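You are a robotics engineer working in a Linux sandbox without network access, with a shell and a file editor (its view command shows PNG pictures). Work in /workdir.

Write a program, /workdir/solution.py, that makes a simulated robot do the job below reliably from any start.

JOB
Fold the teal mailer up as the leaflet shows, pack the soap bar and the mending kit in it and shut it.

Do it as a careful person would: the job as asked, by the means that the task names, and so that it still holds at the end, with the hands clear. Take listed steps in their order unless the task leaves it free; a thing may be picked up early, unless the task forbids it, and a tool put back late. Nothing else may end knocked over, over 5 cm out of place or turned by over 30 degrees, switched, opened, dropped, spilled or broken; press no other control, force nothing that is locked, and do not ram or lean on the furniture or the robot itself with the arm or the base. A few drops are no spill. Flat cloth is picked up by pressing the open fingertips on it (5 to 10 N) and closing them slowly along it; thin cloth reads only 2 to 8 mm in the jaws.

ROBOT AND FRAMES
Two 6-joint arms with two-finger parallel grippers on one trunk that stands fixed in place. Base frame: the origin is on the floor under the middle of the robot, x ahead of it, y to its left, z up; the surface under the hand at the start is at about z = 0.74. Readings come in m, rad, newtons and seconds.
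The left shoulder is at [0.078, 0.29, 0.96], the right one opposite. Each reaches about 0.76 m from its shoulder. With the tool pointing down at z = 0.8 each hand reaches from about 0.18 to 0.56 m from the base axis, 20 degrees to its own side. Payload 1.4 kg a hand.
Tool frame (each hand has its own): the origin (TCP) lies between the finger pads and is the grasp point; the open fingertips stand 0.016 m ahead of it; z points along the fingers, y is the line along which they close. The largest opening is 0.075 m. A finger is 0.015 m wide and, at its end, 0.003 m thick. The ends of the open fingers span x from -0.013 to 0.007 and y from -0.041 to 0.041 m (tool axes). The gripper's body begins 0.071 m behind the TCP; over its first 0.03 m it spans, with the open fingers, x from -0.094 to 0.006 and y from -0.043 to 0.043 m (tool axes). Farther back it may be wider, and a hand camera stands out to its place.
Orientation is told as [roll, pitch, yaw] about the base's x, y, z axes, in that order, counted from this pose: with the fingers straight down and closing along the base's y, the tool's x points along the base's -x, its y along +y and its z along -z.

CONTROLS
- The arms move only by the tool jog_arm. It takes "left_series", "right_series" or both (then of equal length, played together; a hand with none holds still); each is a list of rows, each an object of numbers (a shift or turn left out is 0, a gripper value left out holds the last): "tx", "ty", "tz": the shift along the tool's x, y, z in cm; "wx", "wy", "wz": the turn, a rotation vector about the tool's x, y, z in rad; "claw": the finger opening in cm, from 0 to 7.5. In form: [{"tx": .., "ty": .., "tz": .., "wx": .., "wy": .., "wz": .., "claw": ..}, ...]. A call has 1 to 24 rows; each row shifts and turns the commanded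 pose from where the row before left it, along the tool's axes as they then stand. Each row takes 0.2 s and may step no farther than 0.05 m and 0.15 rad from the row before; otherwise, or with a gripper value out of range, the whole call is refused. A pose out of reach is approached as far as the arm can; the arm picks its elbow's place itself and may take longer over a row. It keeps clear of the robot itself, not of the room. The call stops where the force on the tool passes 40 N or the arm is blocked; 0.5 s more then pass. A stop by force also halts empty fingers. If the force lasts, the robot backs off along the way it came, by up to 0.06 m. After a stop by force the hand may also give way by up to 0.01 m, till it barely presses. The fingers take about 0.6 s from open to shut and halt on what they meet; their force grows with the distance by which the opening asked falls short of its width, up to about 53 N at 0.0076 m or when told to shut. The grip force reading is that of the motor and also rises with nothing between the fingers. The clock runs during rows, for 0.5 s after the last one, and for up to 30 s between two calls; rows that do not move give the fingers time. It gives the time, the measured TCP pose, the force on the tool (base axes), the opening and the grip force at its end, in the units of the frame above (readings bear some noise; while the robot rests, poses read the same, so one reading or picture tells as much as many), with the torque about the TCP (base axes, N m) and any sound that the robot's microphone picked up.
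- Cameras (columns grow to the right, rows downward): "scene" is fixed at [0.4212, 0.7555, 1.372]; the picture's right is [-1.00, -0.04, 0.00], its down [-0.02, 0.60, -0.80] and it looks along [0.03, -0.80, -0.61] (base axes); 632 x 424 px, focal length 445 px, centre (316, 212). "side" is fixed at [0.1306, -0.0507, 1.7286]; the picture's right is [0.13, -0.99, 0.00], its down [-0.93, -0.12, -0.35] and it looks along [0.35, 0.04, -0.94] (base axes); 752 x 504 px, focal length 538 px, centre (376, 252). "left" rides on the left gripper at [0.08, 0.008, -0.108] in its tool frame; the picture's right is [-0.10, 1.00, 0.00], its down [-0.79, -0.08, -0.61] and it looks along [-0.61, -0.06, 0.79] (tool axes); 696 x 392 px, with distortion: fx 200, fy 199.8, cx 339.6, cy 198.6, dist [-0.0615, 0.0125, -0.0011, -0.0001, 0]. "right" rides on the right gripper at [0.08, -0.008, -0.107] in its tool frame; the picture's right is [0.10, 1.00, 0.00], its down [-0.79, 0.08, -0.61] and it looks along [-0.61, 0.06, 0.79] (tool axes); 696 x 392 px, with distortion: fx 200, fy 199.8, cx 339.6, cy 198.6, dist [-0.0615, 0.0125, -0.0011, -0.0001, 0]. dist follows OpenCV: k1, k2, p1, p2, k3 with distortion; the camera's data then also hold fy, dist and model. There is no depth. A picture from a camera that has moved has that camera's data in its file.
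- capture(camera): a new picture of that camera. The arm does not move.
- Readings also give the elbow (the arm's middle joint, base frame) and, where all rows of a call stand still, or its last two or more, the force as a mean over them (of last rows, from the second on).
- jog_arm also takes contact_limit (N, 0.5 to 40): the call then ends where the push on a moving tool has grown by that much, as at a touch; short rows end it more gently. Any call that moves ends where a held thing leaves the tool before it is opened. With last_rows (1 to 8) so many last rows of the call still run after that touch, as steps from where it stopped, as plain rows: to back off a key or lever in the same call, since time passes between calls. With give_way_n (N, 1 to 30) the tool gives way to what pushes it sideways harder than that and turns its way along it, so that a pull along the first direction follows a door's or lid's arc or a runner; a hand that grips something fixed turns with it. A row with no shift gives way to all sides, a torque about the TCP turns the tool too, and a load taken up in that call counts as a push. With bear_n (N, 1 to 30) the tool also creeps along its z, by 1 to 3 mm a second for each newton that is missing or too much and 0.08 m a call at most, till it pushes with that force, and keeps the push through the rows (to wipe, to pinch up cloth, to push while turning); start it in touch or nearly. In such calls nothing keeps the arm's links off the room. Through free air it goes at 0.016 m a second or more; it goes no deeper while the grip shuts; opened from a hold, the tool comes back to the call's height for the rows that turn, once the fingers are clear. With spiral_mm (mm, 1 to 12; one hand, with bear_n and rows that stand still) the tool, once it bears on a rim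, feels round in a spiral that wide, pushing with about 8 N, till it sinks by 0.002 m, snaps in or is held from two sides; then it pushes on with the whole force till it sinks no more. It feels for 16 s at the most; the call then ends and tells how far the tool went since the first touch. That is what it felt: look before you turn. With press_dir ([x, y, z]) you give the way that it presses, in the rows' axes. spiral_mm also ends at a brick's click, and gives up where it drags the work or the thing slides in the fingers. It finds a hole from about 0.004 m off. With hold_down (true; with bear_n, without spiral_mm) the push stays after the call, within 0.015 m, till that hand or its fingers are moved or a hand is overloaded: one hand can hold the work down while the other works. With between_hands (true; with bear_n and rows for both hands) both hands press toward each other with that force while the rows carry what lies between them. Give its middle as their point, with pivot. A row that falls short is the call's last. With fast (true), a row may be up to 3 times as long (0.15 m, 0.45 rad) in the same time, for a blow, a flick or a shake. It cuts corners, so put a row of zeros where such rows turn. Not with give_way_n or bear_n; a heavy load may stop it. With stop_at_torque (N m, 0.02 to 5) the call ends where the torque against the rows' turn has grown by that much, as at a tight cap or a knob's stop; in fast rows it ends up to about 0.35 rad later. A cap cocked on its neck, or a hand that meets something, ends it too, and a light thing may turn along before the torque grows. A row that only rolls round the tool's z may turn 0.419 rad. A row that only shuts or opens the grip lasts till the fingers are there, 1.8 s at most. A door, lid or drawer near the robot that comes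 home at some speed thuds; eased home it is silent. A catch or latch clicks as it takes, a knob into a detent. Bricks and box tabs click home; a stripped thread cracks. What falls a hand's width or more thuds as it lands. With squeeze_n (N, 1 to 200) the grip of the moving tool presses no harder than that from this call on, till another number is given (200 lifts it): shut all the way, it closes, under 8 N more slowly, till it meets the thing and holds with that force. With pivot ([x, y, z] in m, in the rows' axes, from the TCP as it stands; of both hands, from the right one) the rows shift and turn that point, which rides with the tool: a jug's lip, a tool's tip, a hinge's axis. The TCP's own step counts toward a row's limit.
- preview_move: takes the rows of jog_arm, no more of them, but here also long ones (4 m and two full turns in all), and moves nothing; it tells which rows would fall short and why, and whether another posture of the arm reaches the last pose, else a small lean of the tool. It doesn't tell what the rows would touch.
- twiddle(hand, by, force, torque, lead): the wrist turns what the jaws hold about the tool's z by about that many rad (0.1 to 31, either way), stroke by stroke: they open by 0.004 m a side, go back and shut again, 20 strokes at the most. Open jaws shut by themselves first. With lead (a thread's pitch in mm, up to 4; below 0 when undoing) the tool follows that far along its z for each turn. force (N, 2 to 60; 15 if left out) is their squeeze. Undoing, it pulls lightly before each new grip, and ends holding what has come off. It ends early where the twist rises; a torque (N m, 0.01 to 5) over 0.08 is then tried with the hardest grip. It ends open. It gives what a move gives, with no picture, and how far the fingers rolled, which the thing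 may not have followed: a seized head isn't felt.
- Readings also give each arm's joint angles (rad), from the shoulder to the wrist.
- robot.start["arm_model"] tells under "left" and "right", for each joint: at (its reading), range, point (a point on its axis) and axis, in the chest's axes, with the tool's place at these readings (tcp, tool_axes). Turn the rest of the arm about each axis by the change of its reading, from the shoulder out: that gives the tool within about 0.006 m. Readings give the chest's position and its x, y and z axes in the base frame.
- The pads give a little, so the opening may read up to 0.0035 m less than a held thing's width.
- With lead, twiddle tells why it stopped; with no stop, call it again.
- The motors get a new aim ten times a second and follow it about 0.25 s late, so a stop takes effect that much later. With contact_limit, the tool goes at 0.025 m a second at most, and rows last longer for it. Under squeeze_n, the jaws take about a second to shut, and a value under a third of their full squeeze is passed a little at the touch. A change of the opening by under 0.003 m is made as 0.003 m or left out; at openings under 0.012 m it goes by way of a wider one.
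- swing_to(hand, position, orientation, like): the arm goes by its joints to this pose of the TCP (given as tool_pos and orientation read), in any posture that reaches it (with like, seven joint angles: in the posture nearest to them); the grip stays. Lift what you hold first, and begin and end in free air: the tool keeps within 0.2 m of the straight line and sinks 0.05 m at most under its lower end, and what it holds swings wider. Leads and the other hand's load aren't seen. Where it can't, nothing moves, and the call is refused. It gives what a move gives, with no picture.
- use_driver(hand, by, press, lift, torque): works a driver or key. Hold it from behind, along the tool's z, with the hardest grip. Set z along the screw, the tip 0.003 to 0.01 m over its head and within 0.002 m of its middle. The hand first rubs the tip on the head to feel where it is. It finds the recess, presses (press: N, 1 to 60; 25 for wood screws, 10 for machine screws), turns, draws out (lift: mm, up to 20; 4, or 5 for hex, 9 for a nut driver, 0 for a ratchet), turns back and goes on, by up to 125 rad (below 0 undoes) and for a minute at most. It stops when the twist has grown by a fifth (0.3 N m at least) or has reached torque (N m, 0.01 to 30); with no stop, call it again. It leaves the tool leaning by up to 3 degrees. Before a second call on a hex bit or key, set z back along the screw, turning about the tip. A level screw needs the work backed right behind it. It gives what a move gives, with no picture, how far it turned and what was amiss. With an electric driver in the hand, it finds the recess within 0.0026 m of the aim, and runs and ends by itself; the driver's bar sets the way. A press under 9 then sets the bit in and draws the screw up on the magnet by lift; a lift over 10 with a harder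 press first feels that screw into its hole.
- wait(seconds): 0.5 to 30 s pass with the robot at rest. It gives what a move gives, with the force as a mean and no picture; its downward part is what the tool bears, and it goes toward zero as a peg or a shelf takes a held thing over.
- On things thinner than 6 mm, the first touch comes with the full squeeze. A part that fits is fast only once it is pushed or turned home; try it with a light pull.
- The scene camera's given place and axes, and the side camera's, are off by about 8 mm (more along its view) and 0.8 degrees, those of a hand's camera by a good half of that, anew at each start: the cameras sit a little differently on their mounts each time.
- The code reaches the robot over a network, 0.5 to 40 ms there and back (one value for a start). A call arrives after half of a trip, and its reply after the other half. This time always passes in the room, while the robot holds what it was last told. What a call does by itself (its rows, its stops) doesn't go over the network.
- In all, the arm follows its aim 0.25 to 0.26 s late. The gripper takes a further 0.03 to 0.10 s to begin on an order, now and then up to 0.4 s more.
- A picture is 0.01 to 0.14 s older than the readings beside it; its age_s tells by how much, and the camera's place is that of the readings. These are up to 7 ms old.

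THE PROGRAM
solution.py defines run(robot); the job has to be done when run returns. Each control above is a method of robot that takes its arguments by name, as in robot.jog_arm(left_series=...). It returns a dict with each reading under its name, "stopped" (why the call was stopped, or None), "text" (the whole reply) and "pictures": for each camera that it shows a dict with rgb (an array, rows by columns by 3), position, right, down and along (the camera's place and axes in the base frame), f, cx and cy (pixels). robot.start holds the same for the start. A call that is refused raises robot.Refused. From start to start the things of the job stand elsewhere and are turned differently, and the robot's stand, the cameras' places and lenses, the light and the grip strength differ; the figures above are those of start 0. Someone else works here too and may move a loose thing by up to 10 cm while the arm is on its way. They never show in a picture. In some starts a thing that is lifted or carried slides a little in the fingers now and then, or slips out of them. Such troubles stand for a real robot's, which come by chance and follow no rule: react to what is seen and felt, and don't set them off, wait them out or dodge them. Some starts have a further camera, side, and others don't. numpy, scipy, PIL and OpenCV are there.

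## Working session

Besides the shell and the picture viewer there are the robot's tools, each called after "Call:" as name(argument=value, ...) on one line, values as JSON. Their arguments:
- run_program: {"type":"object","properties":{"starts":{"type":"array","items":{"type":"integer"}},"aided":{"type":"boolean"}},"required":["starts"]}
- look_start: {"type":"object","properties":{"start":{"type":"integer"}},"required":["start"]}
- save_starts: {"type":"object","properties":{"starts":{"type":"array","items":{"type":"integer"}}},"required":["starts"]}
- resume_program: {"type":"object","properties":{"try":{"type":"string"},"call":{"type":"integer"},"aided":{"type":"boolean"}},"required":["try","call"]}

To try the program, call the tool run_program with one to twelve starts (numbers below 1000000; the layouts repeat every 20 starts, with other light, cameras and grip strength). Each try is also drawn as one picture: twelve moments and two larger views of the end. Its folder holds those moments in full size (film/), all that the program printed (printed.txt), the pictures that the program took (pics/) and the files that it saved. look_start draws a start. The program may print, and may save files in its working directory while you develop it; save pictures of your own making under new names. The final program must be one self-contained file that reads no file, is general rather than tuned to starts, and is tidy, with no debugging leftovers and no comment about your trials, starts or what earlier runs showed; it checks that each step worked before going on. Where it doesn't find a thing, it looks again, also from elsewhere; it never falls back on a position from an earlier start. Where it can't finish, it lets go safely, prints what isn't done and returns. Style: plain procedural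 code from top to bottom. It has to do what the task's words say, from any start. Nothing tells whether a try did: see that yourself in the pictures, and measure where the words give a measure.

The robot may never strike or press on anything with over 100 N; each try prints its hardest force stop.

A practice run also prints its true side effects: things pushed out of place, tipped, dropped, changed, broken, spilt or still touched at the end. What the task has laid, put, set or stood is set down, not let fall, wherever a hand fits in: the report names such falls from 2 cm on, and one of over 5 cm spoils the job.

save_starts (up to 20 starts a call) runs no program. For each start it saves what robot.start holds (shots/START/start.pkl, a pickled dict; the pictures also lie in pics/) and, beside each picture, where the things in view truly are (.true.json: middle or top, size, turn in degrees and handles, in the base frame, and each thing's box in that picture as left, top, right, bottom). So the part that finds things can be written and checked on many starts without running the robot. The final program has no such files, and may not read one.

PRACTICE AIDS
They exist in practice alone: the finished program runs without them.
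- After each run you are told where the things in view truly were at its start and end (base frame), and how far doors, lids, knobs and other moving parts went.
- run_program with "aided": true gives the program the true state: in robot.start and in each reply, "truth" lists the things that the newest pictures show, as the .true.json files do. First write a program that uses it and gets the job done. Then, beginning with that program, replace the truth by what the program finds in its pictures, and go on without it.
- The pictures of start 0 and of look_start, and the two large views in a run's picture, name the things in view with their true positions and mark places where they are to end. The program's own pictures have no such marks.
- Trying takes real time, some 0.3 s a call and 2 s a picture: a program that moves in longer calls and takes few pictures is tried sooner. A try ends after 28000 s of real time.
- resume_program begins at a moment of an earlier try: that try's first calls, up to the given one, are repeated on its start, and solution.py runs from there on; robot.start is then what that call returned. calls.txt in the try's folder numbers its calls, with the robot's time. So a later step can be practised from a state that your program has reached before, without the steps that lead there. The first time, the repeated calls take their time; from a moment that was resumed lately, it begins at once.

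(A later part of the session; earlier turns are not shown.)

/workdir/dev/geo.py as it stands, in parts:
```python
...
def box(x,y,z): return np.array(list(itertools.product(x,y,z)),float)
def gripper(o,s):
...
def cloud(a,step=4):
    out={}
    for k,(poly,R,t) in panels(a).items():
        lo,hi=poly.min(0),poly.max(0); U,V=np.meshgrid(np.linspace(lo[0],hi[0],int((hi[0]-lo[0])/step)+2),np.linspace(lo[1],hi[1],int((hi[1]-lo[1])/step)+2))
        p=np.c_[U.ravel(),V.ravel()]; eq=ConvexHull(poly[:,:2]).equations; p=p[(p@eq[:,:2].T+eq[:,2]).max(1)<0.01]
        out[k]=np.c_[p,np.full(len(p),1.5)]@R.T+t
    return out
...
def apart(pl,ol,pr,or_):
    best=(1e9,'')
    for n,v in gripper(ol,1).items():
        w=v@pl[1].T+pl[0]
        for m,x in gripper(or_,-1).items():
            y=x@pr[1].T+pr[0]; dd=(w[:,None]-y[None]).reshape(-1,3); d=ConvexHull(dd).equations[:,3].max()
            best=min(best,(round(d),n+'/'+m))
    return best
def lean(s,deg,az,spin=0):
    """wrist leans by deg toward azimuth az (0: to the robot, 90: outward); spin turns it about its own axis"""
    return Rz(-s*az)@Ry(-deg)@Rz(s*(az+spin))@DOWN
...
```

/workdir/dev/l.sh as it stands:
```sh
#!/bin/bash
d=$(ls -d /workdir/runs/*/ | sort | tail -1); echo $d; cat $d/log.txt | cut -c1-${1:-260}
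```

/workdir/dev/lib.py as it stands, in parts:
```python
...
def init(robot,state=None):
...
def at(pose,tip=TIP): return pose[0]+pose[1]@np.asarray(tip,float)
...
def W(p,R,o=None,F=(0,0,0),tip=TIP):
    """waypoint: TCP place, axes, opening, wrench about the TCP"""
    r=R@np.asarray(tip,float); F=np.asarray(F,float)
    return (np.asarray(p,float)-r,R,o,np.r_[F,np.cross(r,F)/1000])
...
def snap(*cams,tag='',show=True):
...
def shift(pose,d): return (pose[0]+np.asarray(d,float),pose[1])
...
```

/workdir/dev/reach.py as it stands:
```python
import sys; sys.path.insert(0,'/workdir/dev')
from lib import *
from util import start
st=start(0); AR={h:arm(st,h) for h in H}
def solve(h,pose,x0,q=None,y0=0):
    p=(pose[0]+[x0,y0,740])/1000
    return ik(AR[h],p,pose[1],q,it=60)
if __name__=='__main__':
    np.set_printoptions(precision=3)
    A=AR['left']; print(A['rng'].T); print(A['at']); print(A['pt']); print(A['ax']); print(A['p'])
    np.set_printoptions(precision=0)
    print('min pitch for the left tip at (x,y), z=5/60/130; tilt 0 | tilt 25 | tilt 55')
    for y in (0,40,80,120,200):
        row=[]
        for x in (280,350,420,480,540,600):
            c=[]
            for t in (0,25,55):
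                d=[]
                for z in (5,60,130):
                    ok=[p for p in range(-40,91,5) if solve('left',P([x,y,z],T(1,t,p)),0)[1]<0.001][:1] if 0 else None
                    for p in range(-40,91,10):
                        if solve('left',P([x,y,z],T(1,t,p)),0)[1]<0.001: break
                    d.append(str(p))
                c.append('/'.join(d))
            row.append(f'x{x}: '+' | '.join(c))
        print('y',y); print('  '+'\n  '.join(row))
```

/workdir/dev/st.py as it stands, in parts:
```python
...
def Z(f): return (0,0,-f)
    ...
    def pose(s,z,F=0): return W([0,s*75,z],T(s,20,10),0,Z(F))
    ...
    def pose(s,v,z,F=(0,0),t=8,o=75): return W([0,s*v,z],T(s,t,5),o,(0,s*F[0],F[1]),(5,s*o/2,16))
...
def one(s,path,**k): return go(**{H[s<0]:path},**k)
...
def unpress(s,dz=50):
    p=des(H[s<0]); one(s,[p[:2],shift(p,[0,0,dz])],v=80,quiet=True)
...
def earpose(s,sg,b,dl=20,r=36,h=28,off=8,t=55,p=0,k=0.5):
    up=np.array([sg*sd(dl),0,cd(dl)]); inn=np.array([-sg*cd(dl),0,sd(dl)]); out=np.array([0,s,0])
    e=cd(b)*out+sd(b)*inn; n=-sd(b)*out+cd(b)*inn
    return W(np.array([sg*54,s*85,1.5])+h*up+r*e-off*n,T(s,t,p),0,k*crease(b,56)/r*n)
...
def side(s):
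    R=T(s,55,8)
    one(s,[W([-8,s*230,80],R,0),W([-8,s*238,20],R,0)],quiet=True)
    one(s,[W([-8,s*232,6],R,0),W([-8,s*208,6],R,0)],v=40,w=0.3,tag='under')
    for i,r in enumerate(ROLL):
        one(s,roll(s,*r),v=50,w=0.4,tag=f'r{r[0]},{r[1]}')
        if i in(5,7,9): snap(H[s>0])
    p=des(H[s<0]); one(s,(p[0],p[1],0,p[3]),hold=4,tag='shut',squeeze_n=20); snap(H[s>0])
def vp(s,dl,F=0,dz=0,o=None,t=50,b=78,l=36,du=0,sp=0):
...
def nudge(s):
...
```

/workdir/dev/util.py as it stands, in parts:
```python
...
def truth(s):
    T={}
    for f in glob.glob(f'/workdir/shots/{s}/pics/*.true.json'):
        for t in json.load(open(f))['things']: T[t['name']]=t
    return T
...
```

```bash
cd /workdir; cat > dev/r7.py <<'E'
from st import *
from reach import solve
init(None,('051_start0',112)); s=-1; h='right'
def mind(pose,o,s,a,skip=()):
    C=cloud(a,5); out=[]
    for n,v in gripper(o,s).items():
        w=v@pose[1].T+pose[0]; eq=ConvexHull(w).equations
        if n[0]!='f': out.append((w[:,2].min(),n+'/table'))
        for k,p in C.items():
            if (n[0],k) in skip: continue
            out.append(((p@eq[:,:3].T+eq[:,3]).max(1).min()-1.5,n+'/'+k))
    return min(out)
res=[]
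for deg in(35,45,55):
  for az in(30,45,60,75):
    for sp in(-100,-80,-60,-40,0):
      R=lean(s,deg,az,sp); m=[]
      for b in(-35,20,90,165):
        e=earpose(s,1,b,3,r=38,h=22,off=7); w=W(at(e),R,0)
        q,er=solve(h,w,445)
        if er>1e-3: m.append((-99,'X')); break
        a=dict(F=85,B=87,lid=-22,Rfe=84,Rbe=b,Rt=15); d=mind(w,0,s,a,{('f','Rbe'),('f','base'),('f','Ro')}); m.append((round(d[0]),d[1],b))
      res.append((min(m),deg,az,sp))
for r in sorted(res)[::-1][:12]: print(r)
E
cd dev; python r7.py
```

```text
((4, 'g1/Rbe', 20), 55, 45, 0)
((2, 'f1/Rfe', 90), 55, 60, -100)
((1, 'g-1/Rfe', 165), 55, 30, 0)
((-1, 'f1/Rfe', 90), 45, 45, -100)
((-1, 'body/Rw', -35), 45, 45, 0)
((-2, 'g-1/Rw', -35), 45, 60, -100)
((-2, 'cam/Ri', 165), 55, 75, -100)
((-2, 'cam/Ri', 165), 55, 60, -80)
((-3, 'g1/Rw', -35), 45, 30, 0)
((-3, 'g-1/Rw', -35), 55, 45, -60)
((-3, 'body/Rfe', 165), 55, 45, -80)
((-4, 'g1/Rw', -35), 55, 60, -40)
```

```bash
cd /workdir; cat >> dev/st.py <<'E'
def ears(s,h=19,which=(-1,1)):
    for sg in which:
        R=T(s,55,5) if sg<0 else lean(s,55,45,0)
        dl=90-g.truth['back wall' if sg>0 else 'front wall']['now']
        def E(b,**k):
            e=earpose(s,sg,b,dl,h=h,t=0,**k); F=e[3][:3]; return W(at(e),R,0,F)
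        one(s,[W([sg*112,s*150,70],R,0),W([sg*112,s*118,h],R,0)],quiet=True)
        one(s,[E(-30,k=0)]+[E(b) for b in(0,25,50,75,100,120,135,150 if sg<0 else 158)],v=60,w=0.3,tag='ear')
        one(s,[E(b,k=0.5*max(b-80,0)/70) for b in range(135,50,-15)],v=30,tag='ease')
        one(s,shift(E(50,k=0),[0,s*30,50]),quiet=True)
E
cat > solution.py <<'E'
import sys; sys.path.insert(0,'/workdir/dev')
from st import *
def run(robot):
    init(robot,('051_start0',106)); ears(-1,which=(1,)); nudge(-1); side(-1); p=des('right')
    for f in(10,20): go(right=W(at(now('right')),p[1],0,Z(f)),v=40,hold=2,tag=f'down{f}')
    go(right=W(at(now('right')),p[1],0),v=40,hold=1,tag='relax')
    go(rc=20,hold=3,tag='open'); go(rc=40,hold=3,tag='open')
E
sed -i "s/if i in(5,7,9): snap(H\[s>0\])/pass/; s/squeeze_n=20); snap(H\[s>0\])/squeeze_n=20)/; s/one(s,roll(s,\*r),v=50,w=0.4,tag=f'r{r\[0\]},{r\[1\]}')/one(s,roll(s,*r),v=50,w=0.4,tag=f'r{r[0]},{r[1]}',quiet=i in(0,1,4,6))/" dev/st.py
```

```text
(no output)
```

Call:
resume_program(try="051_start0", call=106, aided=true)

```text
start 0: the program ran to its end; ended at 252 s after 30 calls; force stops 0; side effects: mailer is still touched; mailer right inner is still touched; picture: runs/056_start0/film.png
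truly, at the start (base frame, m): teal mailer middle [0.369, -0.019, 0.741], turned -100.0 degrees; soap bar middle [0.449, 0.33, 0.749], turned 41.0 degrees; teal mailer inside top [0.373, -0.02, 0.743], turned -100.0 degrees; mending kit middle [0.491, -0.334, 0.749], turned -180.0 degrees; teal mailer right outer wall middle [0.347, -0.137, 0.741], turned to -0.0 degrees (shut 90.0, open 0.0); teal mailer right front ear middle [0.266, -0.111, 0.741], turned to -0.0 degrees (shut 90.0, open 0.0); teal mailer right wall top middle [0.341, -0.171, 0.741], turned to 0.0 degrees (shut 90.0, open 0.0); teal mailer right inner wall middle [0.335, -0.205, 0.741], turned to 0.0 degrees (shut 90.0, open 0.0); teal mailer left front ear middle [0.306, 0.103, 0.741], turned to -0.0 degrees (shut 90.0, open 0.0); teal mailer right back ear middle [0.432, -0.141, 0.741], turned to 0.0 degrees (shut 90.0, open 0.0); teal mailer front wall middle [0.285, -0.004, 0.741], turned to 0.0 degrees (shut 90.0, open 0.0); teal mailer left wall top middle [0.397, 0.133, 0.741], turned to 0.0 degrees (shut 90.0, open 0.0); teal mailer left outer wall middle [0.391, 0.099, 0.741], turned to -0.0 degrees (shut 90.0, open 0.0); teal mailer left inner wall middle [0.403, 0.167, 0.741], turned to 0.0 degrees (shut 90.0, open 0.0); teal mailer back wall middle [0.453, -0.035, 0.741], turned to -0.0 degrees (shut 90.0, open 0.0); teal mailer right lid wing middle [0.518, -0.148, 0.741], turned to 0.0 degrees (shut 90.0, open 0.0)
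truly, at the end (base frame, m): teal mailer middle [0.441, -0.004, 0.741], turned -93.0 degrees; soap bar middle [0.449, 0.33, 0.749], turned 41.0 degrees; mending kit middle [0.491, -0.334, 0.749], turned -180.0 degrees; teal mailer right outer wall middle [0.436, -0.093, 0.773], turned to 88.3 degrees (shut 90.0, open 0.0); teal mailer right inner wall middle [0.437, -0.074, 0.781], turned to 95.7 degrees (shut 90.0, open 0.0); teal mailer right front ear middle [0.405, -0.087, 0.773], turned to 89.3 degrees (shut 90.0, open 0.0); teal mailer right wall top middle [0.436, -0.091, 0.806], turned to 58.4 degrees (shut 90.0, open 0.0); teal mailer right back ear middle [0.471, -0.091, 0.775], turned to 89.1 degrees (shut 90.0, open 0.0); teal mailer left front ear middle [0.414, 0.085, 0.773], turned to 84.9 degrees (shut 90.0, open 0.0); teal mailer left back ear middle [0.482, 0.085, 0.775], turned to 74.9 degrees (shut 90.0, open 0.0); teal mailer front wall middle [0.386, -0.001, 0.773], turned to 86.8 degrees (shut 90.0, open 0.0); teal mailer left outer wall middle [0.448, 0.116, 0.742], turned to 0.0 degrees (shut 90.0, open 0.0); teal mailer back wall middle [0.5, -0.007, 0.773], turned to 81.8 degrees (shut 90.0, open 0.0); teal mailer left wall top middle [0.45, 0.15, 0.742], turned to 11.9 degrees (shut 90.0, open 0.0); teal mailer right lid wing middle [0.526, -0.109, 0.849], turned to -1.2 degrees (shut 90.0, open 0.0); teal mailer lid middle [0.531, -0.009, 0.849], turned to -22.3 degrees (shut 90.0, open 0.0)
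truly, parts that move: teal mailer right outer wall turns from 90 (shut) to 0 (open) degrees: -0 at the start, -0 to 90.4 on the way, 88.3 at the end; teal mailer right front ear turns from 90 (shut) to 0 (open) degrees: -0 at the start, -78.5 to 162.9 on the way, 89.3 at the end; teal mailer right wall top turns from 90 (shut) to 0 (open) degrees: 0 at the start, 0 to 71.4 on the way, 58.4 at the end; teal mailer right inner wall turns from 90 (shut) to 0 (open) degrees: 0 at the start, 0 to 110.9 on the way, 95.7 at the end; teal mailer left front ear turns from 90 (shut) to 0 (open) degrees: -0 at the start, -78.5 to 166 on the way, 84.9 at the end; teal mailer right back ear turns from 90 (shut) to 0 (open) degrees: 0 at the start, -40.5 to 148 on the way, 89.1 at the end; teal mailer front wall turns from 90 (shut) to 0 (open) degrees: 0 at the start, 0 to 161.5 on the way, 86.8 at the end; teal mailer left wall top turns from 90 (shut) to 0 (open) degrees: 0 at the start, 0 to 12.3 on the way, 11.9 at the end
```

```bash
cd /workdir; dev/l.sh 190
```

```text
/workdir/runs/056_start0/
#108 ear R50,-56,34 e13,-2,10 F2,2,-1 | F=70 B=59 lid=-24 Lt=12 Lfe=85 Lbe=75 Rt=16 Ri=2 Rfe=84 Rbe=148 B+lid~35 | b 0,0,1 y0 t0
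#109 ease R31,-111,25 e0,-1,0 F0,1,-1 | F=70 B=65 Lt=12 Li=7 Lfe=85 Lbe=75 Rt=16 Ri=2 Rfe=84 Rbe=75 B+lid~41 | b 0,0,1 y0 t0
#112 nudge R61,-64,31 e3,-2,1 F-5,0,-1 | F=70 B=93 lid=-22 Lt=12 Lfe=85 Lbe=75 Rt=15 Ri=2 Rfe=84 Rbe=75 Rw=-1 B+lid~70 | b 0,0,1 y0 t0
#113 ease R90,-64,30 e0,-2,0 F0,0,0 | F=70 B=90 lid=-22 Lt=12 Lfe=85 Lbe=75 Lw=14 Rt=15 Rfe=84 Rbe=75 Rw=-1 B+lid~67 | b 0,0,1 y0 t0
#116 nudge R-56,-62,42 e2,0,2 F3,1,-2 | F=92 B=89 lid=-22 Lt=12 Lfe=85 Lbe=75 Lw=14 Rt=15 Ri=2 Rfe=84 Rbe=75 B+lid~67 | b 0,0,1 y0 t0
#117 ease R-91,-64,40 e-1,-2,0 F2,3,-4 | F=88 B=89 lid=-22 Lt=12 Li=7 Lfe=85 Lbe=75 Lw=14 Rt=15 Rfe=84 Rbe=75 B+lid~67 | b 0,0,1 y0 t0
#120 under R-10,-209,6 e-2,-1,0 F0,1,0 | F=88 B=89 lid=-22 Lt=12 Lfe=85 Lbe=75 Lw=14 Rt=15 Ri=2 Rfe=84 Rbe=75 B+lid~67 | b 0,0,1 y0 t0
#123 r65,30 R-11,-124,96 e-3,1,2 F1,2,-1 o39.6 | F=87 B=80 lid=-22 Lt=12 Lfe=85 Lbe=75 Ro=60 Rt=32 Ri=9 Rfe=86 Rbe=82 Rw=-1 B+lid~58 | b 0,0,1 y0 t0
#124 r90,40 R-11,-75,82 e-3,4,4 F1,2,-2 o64.9 | F=87 B=80 lid=-22 Lt=12 Lfe=85 Lbe=75 Ro=90 Rt=30 Ri=8 Rfe=90 Rbe=90 Rw=-1 B+lid~57 | b 0,0,1 y0 t0
#126 r92,90 R-9,-63,54 e-1,2,4 F1,3,-3 o64.6 | F=87 B=80 lid=-22 Lt=12 Lfe=85 Lbe=75 Ro=90 Rt=58 Ri=28 Rfe=90 Rbe=91 Rw=-1 B+lid~58 | b 0,0,1 y0 t0
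#128 r90,140 R-8,-69,36 e0,3,5 F1,4,-5 o36.3 | F=87 B=81 lid=-22 Lt=12 Lfe=85 Lbe=75 Ro=90 Rt=69 Ri=69 Rfe=90 Rbe=92 Rw=-1 B+lid~59 | b 0,0,1 y0 t0
#129 r90,160 R-8,-74,31 e0,4,6 F1,3,-4 o23.5 | F=87 B=81 lid=-22 Lt=12 Lfe=85 Lbe=75 Ro=90 Rt=70 Ri=88 Rfe=90 Rbe=92 Rw=-1 B+lid~59 | b 0,0,1 y0 t0
#130 r90,176 R-7,-78,29 e1,6,6 F1,3,-4 o14.0 | F=87 B=81 lid=-22 Lt=12 Lfe=85 Lbe=75 Ro=90 Rt=71 Ri=101 Rfe=90 Rbe=92 Rw=-1 B+lid~59 | b 0,0,1 y0 t0
#131 shut R-7,-80,29 e1,4,6 F1,3,-4 o9.9 | F=87 B=81 lid=-22 Lt=12 Lfe=85 Lbe=75 Ro=90 Rt=69 Ri=109 Rfe=90 Rbe=90 Rw=-1 B+lid~59 | b 0,0,1 y0 t0
#132 down10 R-8,-82,28 e-1,-3,-1 F0,0,-10 o9.0 | F=87 B=82 lid=-22 Lt=12 Lfe=85 Lbe=75 Ro=90 Rt=70 Ri=110 Rfe=90 Rbe=90 Rw=-1 B+lid~59 | b 0,0,1 y0 t0
#133 down20 R-11,-86,24 e-3,-4,-4 F-1,0,-19 o9.0 | F=87 B=82 lid=-22 Lt=12 Lfe=85 Lbe=75 Ro=90 Rt=70 Ri=111 Rfe=90 Rbe=90 Rw=-1 B+lid~59 | b 0,0,1 y0 t0
#134 relax R-6,-83,29 e6,3,5 F0,0,-2 o9.2 | F=87 B=82 lid=-22 Lt=12 Lfe=85 Lbe=75 Ro=90 Rt=69 Ri=111 Rfe=90 Rbe=90 Rw=-1 B+lid~59 | b 0,0,1 y0 t0
#135 open R-7,-81,29 e5,5,5 F0,-1,-1 o20.2 | F=87 B=82 lid=-22 Lt=12 Lfe=85 Lbe=75 Ro=89 Rt=64 Ri=103 Rfe=89 Rbe=89 Rw=-1 B+lid~59 | b 0,0,1 y0 t0
#136 open R-8,-81,29 e4,5,5 F0,-1,-1 o40.3 | F=87 B=82 lid=-22 Lt=12 Lfe=85 Lbe=75 Ro=88 Rt=58 Ri=96 Rfe=89 Rbe=89 Rw=-1 B+lid~59 | b 0,0,1 y0 t0
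```

```bash
cd /workdir; cat >> dev/st.py <<'E'
def earhold(s,u=5):
    R=T(s,0,22); Q=lambda z,o,f=0:W([u,s*87,z],R,o,Z(f))
    one(s,[Q(95,44),Q(40,44)],quiet=True); one(s,Q(12,44),v=60,tag='straddle')
    one(s,Q(12,0),hold=3,tag='pinch'); one(s,Q(12,0,12),v=40,tag='bear')
def finish(s):
    h=H[s<0]; p=des(h)
    for f in(10,20): one(s,W(at(now(h)),p[1],0,Z(f)),v=40,hold=2,tag=f'down{f}')
    one(s,W(at(now(h)),p[1],0),v=40,hold=1,quiet=True)
    one(s,des(h)[:2]+(40,),hold=3,tag='open')
E
cat > solution.py <<'E'
import sys; sys.path.insert(0,'/workdir/dev')
from st import *
def run(robot):
    init(robot,('056_start0',118)); unpress(1,90); earhold(1); snap('scene','left'); side(-1); finish(-1)
E
```

```text
(no output)
```

Call:
resume_program(try="056_start0", call=118, aided=true)

```text
start 0: the program ran to its end; ended at 263 s after 24 calls; force stops 0; side effects: mailer left front ear is still touched; mailer left back ear is still touched; mailer left dust is still touched; picture: runs/057_start0/film.png
truly, at the start (base frame, m): teal mailer middle [0.369, -0.019, 0.741], turned -100.0 degrees; soap bar middle [0.449, 0.33, 0.749], turned 41.0 degrees; teal mailer inside top [0.373, -0.02, 0.743], turned -100.0 degrees; mending kit middle [0.491, -0.334, 0.749], turned -180.0 degrees; teal mailer right outer wall middle [0.347, -0.137, 0.741], turned to -0.0 degrees (shut 90.0, open 0.0); teal mailer right front ear middle [0.266, -0.111, 0.741], turned to -0.0 degrees (shut 90.0, open 0.0); teal mailer right wall top middle [0.341, -0.171, 0.741], turned to 0.0 degrees (shut 90.0, open 0.0); teal mailer right inner wall middle [0.335, -0.205, 0.741], turned to 0.0 degrees (shut 90.0, open 0.0); teal mailer left front ear middle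 [0.306, 0.103, 0.741], turned to -0.0 degrees (shut 90.0, open 0.0); teal mailer right back ear middle [0.432, -0.141, 0.741], turned to 0.0 degrees (shut 90.0, open 0.0); teal mailer front wall middle [0.285, -0.004, 0.741], turned to 0.0 degrees (shut 90.0, open 0.0); teal mailer left wall top middle [0.397, 0.133, 0.741], turned to 0.0 degrees (shut 90.0, open 0.0); teal mailer left outer wall middle [0.391, 0.099, 0.741], turned to -0.0 degrees (shut 90.0, open 0.0); teal mailer left inner wall middle [0.403, 0.167, 0.741], turned to 0.0 degrees (shut 90.0, open 0.0); teal mailer back wall middle [0.453, -0.035, 0.741], turned to -0.0 degrees (shut 90.0, open 0.0); teal mailer right lid wing middle [0.518, -0.148, 0.741], turned to 0.0 degrees (shut 90.0, open 0.0)
truly, at the end (base frame, m): teal mailer middle [0.452, 0.009, 0.741], turned -91.0 degrees; soap bar middle [0.449, 0.33, 0.749], turned 41.0 degrees; mending kit middle [0.491, -0.334, 0.749], turned -180.0 degrees; teal mailer right front ear middle [0.422, -0.077, 0.771], turned to 88.0 degrees (shut 90.0, open 0.0); teal mailer left front ear middle [0.424, 0.093, 0.771], turned to 91.4 degrees (shut 90.0, open 0.0); teal mailer left back ear middle [0.483, 0.093, 0.772], turned to 91.6 degrees (shut 90.0, open 0.0); teal mailer left outer wall middle [0.453, 0.129, 0.742], turned to 0.7 degrees (shut 90.0, open 0.0); teal mailer right back ear middle [0.482, -0.083, 0.772], turned to 74.9 degrees (shut 90.0, open 0.0); teal mailer right outer wall middle [0.451, -0.111, 0.746], turned to 8.3 degrees (shut 90.0, open 0.0); teal mailer right inner wall middle [0.45, -0.146, 0.788], turned to 1.0 degrees (shut 90.0, open 0.0); teal mailer right wall top middle [0.45, -0.142, 0.754], turned to 74.8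 degrees (shut 90.0, open 0.0); teal mailer left wall top middle [0.454, 0.164, 0.743], turned to 11.9 degrees (shut 90.0, open 0.0); teal mailer front wall middle [0.399, 0.009, 0.773], turned to 92.6 degrees (shut 90.0, open 0.0); teal mailer back wall middle [0.506, 0.008, 0.773], turned to 90.0 degrees (shut 90.0, open 0.0); teal mailer left inner wall middle [0.454, 0.196, 0.754], turned to 6.8 degrees (shut 90.0, open 0.0); teal mailer right lid wing middle [0.525, -0.092, 0.853], turned to -1.2 degrees (shut 90.0, open 0.0)
truly, parts that move: teal mailer right outer wall turns from 90 (shut) to 0 (open) degrees: -0 at the start, -0 to 31 on the way, 8.3 at the end; teal mailer right front ear turns from 90 (shut) to 0 (open) degrees: -0 at the start, -0 to 96.5 on the way, 88 at the end; teal mailer right wall top turns from 90 (shut) to 0 (open) degrees: 0 at the start, 0 to 141.1 on the way, 74.8 at the end; teal mailer right inner wall turns from 90 (shut) to 0 (open) degrees: 0 at the start, 0 to 11.9 on the way, 1 at the end; teal mailer left front ear turns from 90 (shut) to 0 (open) degrees: -0 at the start, -0 to 91.7 on the way, 91.4 at the end; teal mailer right back ear turns from 90 (shut) to 0 (open) degrees: 0 at the start, -34.1 to 148 on the way, 74.9 at the end; teal mailer front wall turns from 90 (shut) to 0 (open) degrees: 0 at the start, 0 to 92.6 on the way, 92.6 at the end; teal mailer left wall top turns from 90 (shut) to 0 (open) degrees: 0 at the start, 0 to 11.9 on the way, 11.9 at the end
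```

```bash
cd /workdir; dev/l.sh 190
```

```text
/workdir/runs/057_start0/
#121 straddle L3,86,11 e-2,-1,-1 F0,0,0 o44.4 | F=88 B=86 Lt=12 Li=7 Lfe=85 Lbe=75 Lw=14 Rt=15 Ri=2 Rfe=84 B+lid~64 | b 0,0,1 y0 t0
#122 pinch L2,86,10 e-3,-1,-2 F0,0,1 o2.3 | F=88 B=86 Lt=12 Li=7 Lfe=85 Lbe=85 Lw=14 Rt=15 Ri=2 Rfe=84 B+lid~64 | b 1,-3,2 y0 t0
#123 bear L1,86,9 e-4,-1,-3 F0,0,-11 o2.3 | F=88 B=86 Lt=12 Li=7 Lfe=85 Lbe=85 Lw=14 Rt=15 Ri=2 Rfe=84 B+lid~64 | b 1,-3,2 y0 t1
#125 snap scene left  F=88 B=86 Lt=12 Li=7 Lfe=85 Lbe=85 Lw=14 Rt=15 Ri=2 Rfe=84 B+lid~64 | b 1,-3,2 y0 t1
#127 under R-10,-209,6 e-2,-1,0 F0,1,0 | F=88 B=86 Lt=12 Li=7 Lfe=86 Lbe=86 Lw=14 Rt=15 Ri=2 Rfe=84 B+lid~64 | b 1,-3,2 y0 t1
#130 r65,30 R-8,-127,94 e0,-2,0 F0,3,-1 o40.5 | F=88 Lo=2 Lt=12 Li=7 Lfe=87 Lbe=87 Ro=28 Rt=64 Ri=12 Rfe=84 Rbe=76 Rw=-1 B~86 B+lid~64 | b 1,-3,3 y0 t1
#131 r90,40 R-5,-87,83 e3,-9,5 F2,9,-4 o65.1 | F=88 B=86 Lt=12 Li=7 Lfe=88 Lbe=88 Ro=30 Rt=115 Ri=7 Rfe=90 Rbe=92 Rw=-1 B+lid~64 | b 3,-1,1 y1 t0
#133 r92,90 R4,-65,77 e12,0,28 F5,11,-11 o67.2 | F=88 B=86 Lt=12 Li=7 Lfe=91 Lbe=92 Ro=31 Rt=119 Ri=3 Rfe=94 Rbe=94 Rw=-1 B+lid~64 | b 10,14,1 y2 t0
#135 r90,140 R4,-68,62 e13,4,31 F4,8,-13 o38.6 | F=88 B=86 Lt=12 Li=7 Lfe=92 Lbe=92 Ro=31 Rt=120 Ri=2 Rfe=96 Rbe=97 Rw=-1 B+lid~64 | b 10,14,1 y2 t0
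#136 r90,160 R5,-80,52 e13,-2,27 F4,8,-13 o25.3 | F=88 B=86 Lt=12 Li=7 Lfe=92 Lbe=92 Ro=20 Rt=122 Ri=4 Rfe=85 Rbe=85 Rw=-1 B+lid~64 | b 10,14,1 y2 t0
#137 r90,176 R6,-72,38 e14,12,15 F0,3,-5 o14.0 | F=89 B=87 Lt=12 Li=7 Lfe=92 Lbe=92 Ro=6 Rt=141 Ri=8 Rfe=90 Rbe=90 Rw=-1 B+lid~64 | b 10,14,1 y2 t0
#138 shut R6,-66,38 e14,18,15 F0,2,-5 o3.0 | F=89 B=87 Lt=12 Li=7 Lfe=92 Lbe=92 Ro=8 Rt=75 Ri=1 Rfe=92 Rbe=75 Rw=-1 B+lid~64 | b 10,14,1 y2 t0
#139 down10 R6,-70,35 e1,-4,-3 F-1,0,-9 o2.5 | F=91 B=88 Lt=12 Li=7 Lfe=92 Lbe=92 Ro=8 Rt=75 Ri=1 Rfe=88 Rbe=75 Rw=-1 B+lid~66 | b 10,14,1 y2 t0
#140 down20 R5,-74,29 e-2,-4,-6 F-1,0,-19 o2.5 | F=93 B=90 Lt=12 Li=7 Lfe=92 Lbe=92 Ro=8 Rt=75 Ri=1 Rfe=88 Rbe=75 Rw=-1 B+lid~68 | b 10,14,1 y2 t0
#142 open R7,-75,31 e2,-1,2 F0,0,0 o39.8 | F=93 B=90 Lt=12 Li=7 Lfe=91 Lbe=92 Ro=8 Rt=75 Ri=1 Rfe=88 Rbe=75 Rw=-1 B+lid~68 | b 10,14,1 y2 t0
```

```bash
cd /workdir; cat > dev/r7.py <<'E'
from st import *
from reach import solve
init(None,('051_start0',112)); s=-1; h='right'
def fine(o,s):
    p=gripper(o,s)
    for k in(1,-1):
        a=o/2; p[f'e{k}']=np.vstack([box((-16,6),(k*a,k*(a+5.5)),(2,)),box((-22,6),(k*a,k*(a+8)),(-12,))])
    return p
def mind(pose,o,s,C,skip=()):
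    out=[]
    for n,v in fine(o,s).items():
        w=v@pose[1].T+pose[0]; eq=ConvexHull(w).equations
        if n[0] not in 'fe': out.append((w[:,2].min(),n+'/table'))
        for k,p in C.items():
            if (n[0],k) in skip: continue
            out.append(((p@eq[:,:3].T+eq[:,3]).max(1).min()-1.5,n+'/'+k))
    return min(out)
for bs in((-38,20),(90,140,167)):
  res=[]; Cs={b:cloud(dict(F=85,B=84,lid=-22,Rfe=-40,Rbe=b,Rt=15,Rw=8),5) for b in bs}
  for deg in(25,35,45,55,65):
   for az in(0,20,40,60,80,100):
    for sp in(-120,-90,-60,-30,0,30):
      R=lean(s,deg,az,sp); m=[]
      for b in bs:
        e=earpose(s,1,b,6,r=40,h=12,off=8); w=W(at(e),R,0)
        q,er=solve(h,w,450)
        if er>1e-3: m.append((-99,'X')); break
        d=mind(w,0,s,Cs[b],{('f','Rbe'),('f','base'),('f','Ro'),('e','Rbe'),('e','base'),('e','Ro')}); m.append((round(d[0]),d[1],b))
      res.append((min(m),deg,az,sp,apart(W([0,38,3],lean(1,25,90,-90),0),0,w,0) if min(m)[0]>3 else ''))
  for r in sorted(res,key=lambda r:-r[0][0])[:10]: print(r)
E
cd dev; python r7.py
```

```text
((6, 'body/Ri', 20), 55, 60, 30, (124, 'body/cam'))
((5, 'g1/Rbe', 20), 55, 40, 30, (114, 'body/body'))
((4, 'g-1/Rbe', 20), 55, 60, -120, (97, 'body/g-1'))
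((3, 'g-1/Rbe', 20), 55, 40, -90, '')
((3, 'g1/Rbe', -38), 55, 40, 0, '')
((3, 'g1/Rbe', -38), 55, 60, 0, '')
((3, 'g-1/Rbe', -38), 55, 80, -120, '')
((3, 'g1/Rbe', -38), 55, 80, 0, '')
((2, 'g1/Rbe', -38), 45, 60, 30, '')
((1, 'g1/Rbe', 20), 45, 40, 30, '')
((8, 'g-1/Rbe', 90), 45, 60, -90, (10, 'body/g1'))
((7, 'f1/B', 167), 45, 20, 30, (22, 'g-1/body'))
((7, 'f1/B', 167), 55, 40, 30, (51, 'g-1/body'))
((6, 'g1/Rbe', 90), 35, 20, 30, (15, 'g-1/body'))
((6, 'g1/Rbe', 90), 45, 20, 0, (17, 'g-1/body'))
((6, 'g-1/Rbe', 167), 45, 60, -60, (20, 'body/body'))
((5, 'g1/Rbe', 90), 35, 20, 0, (11, 'g1/body'))
((5, 'body/F', 167), 45, 60, -120, (13, 'g-1/g-1'))
((4, 'g-1/Rbe', 90), 35, 60, -120, (-3, 'body/body'))
((4, 'g-1/Rbe', 167), 35, 80, -120, (7, 'body/g-1'))
```

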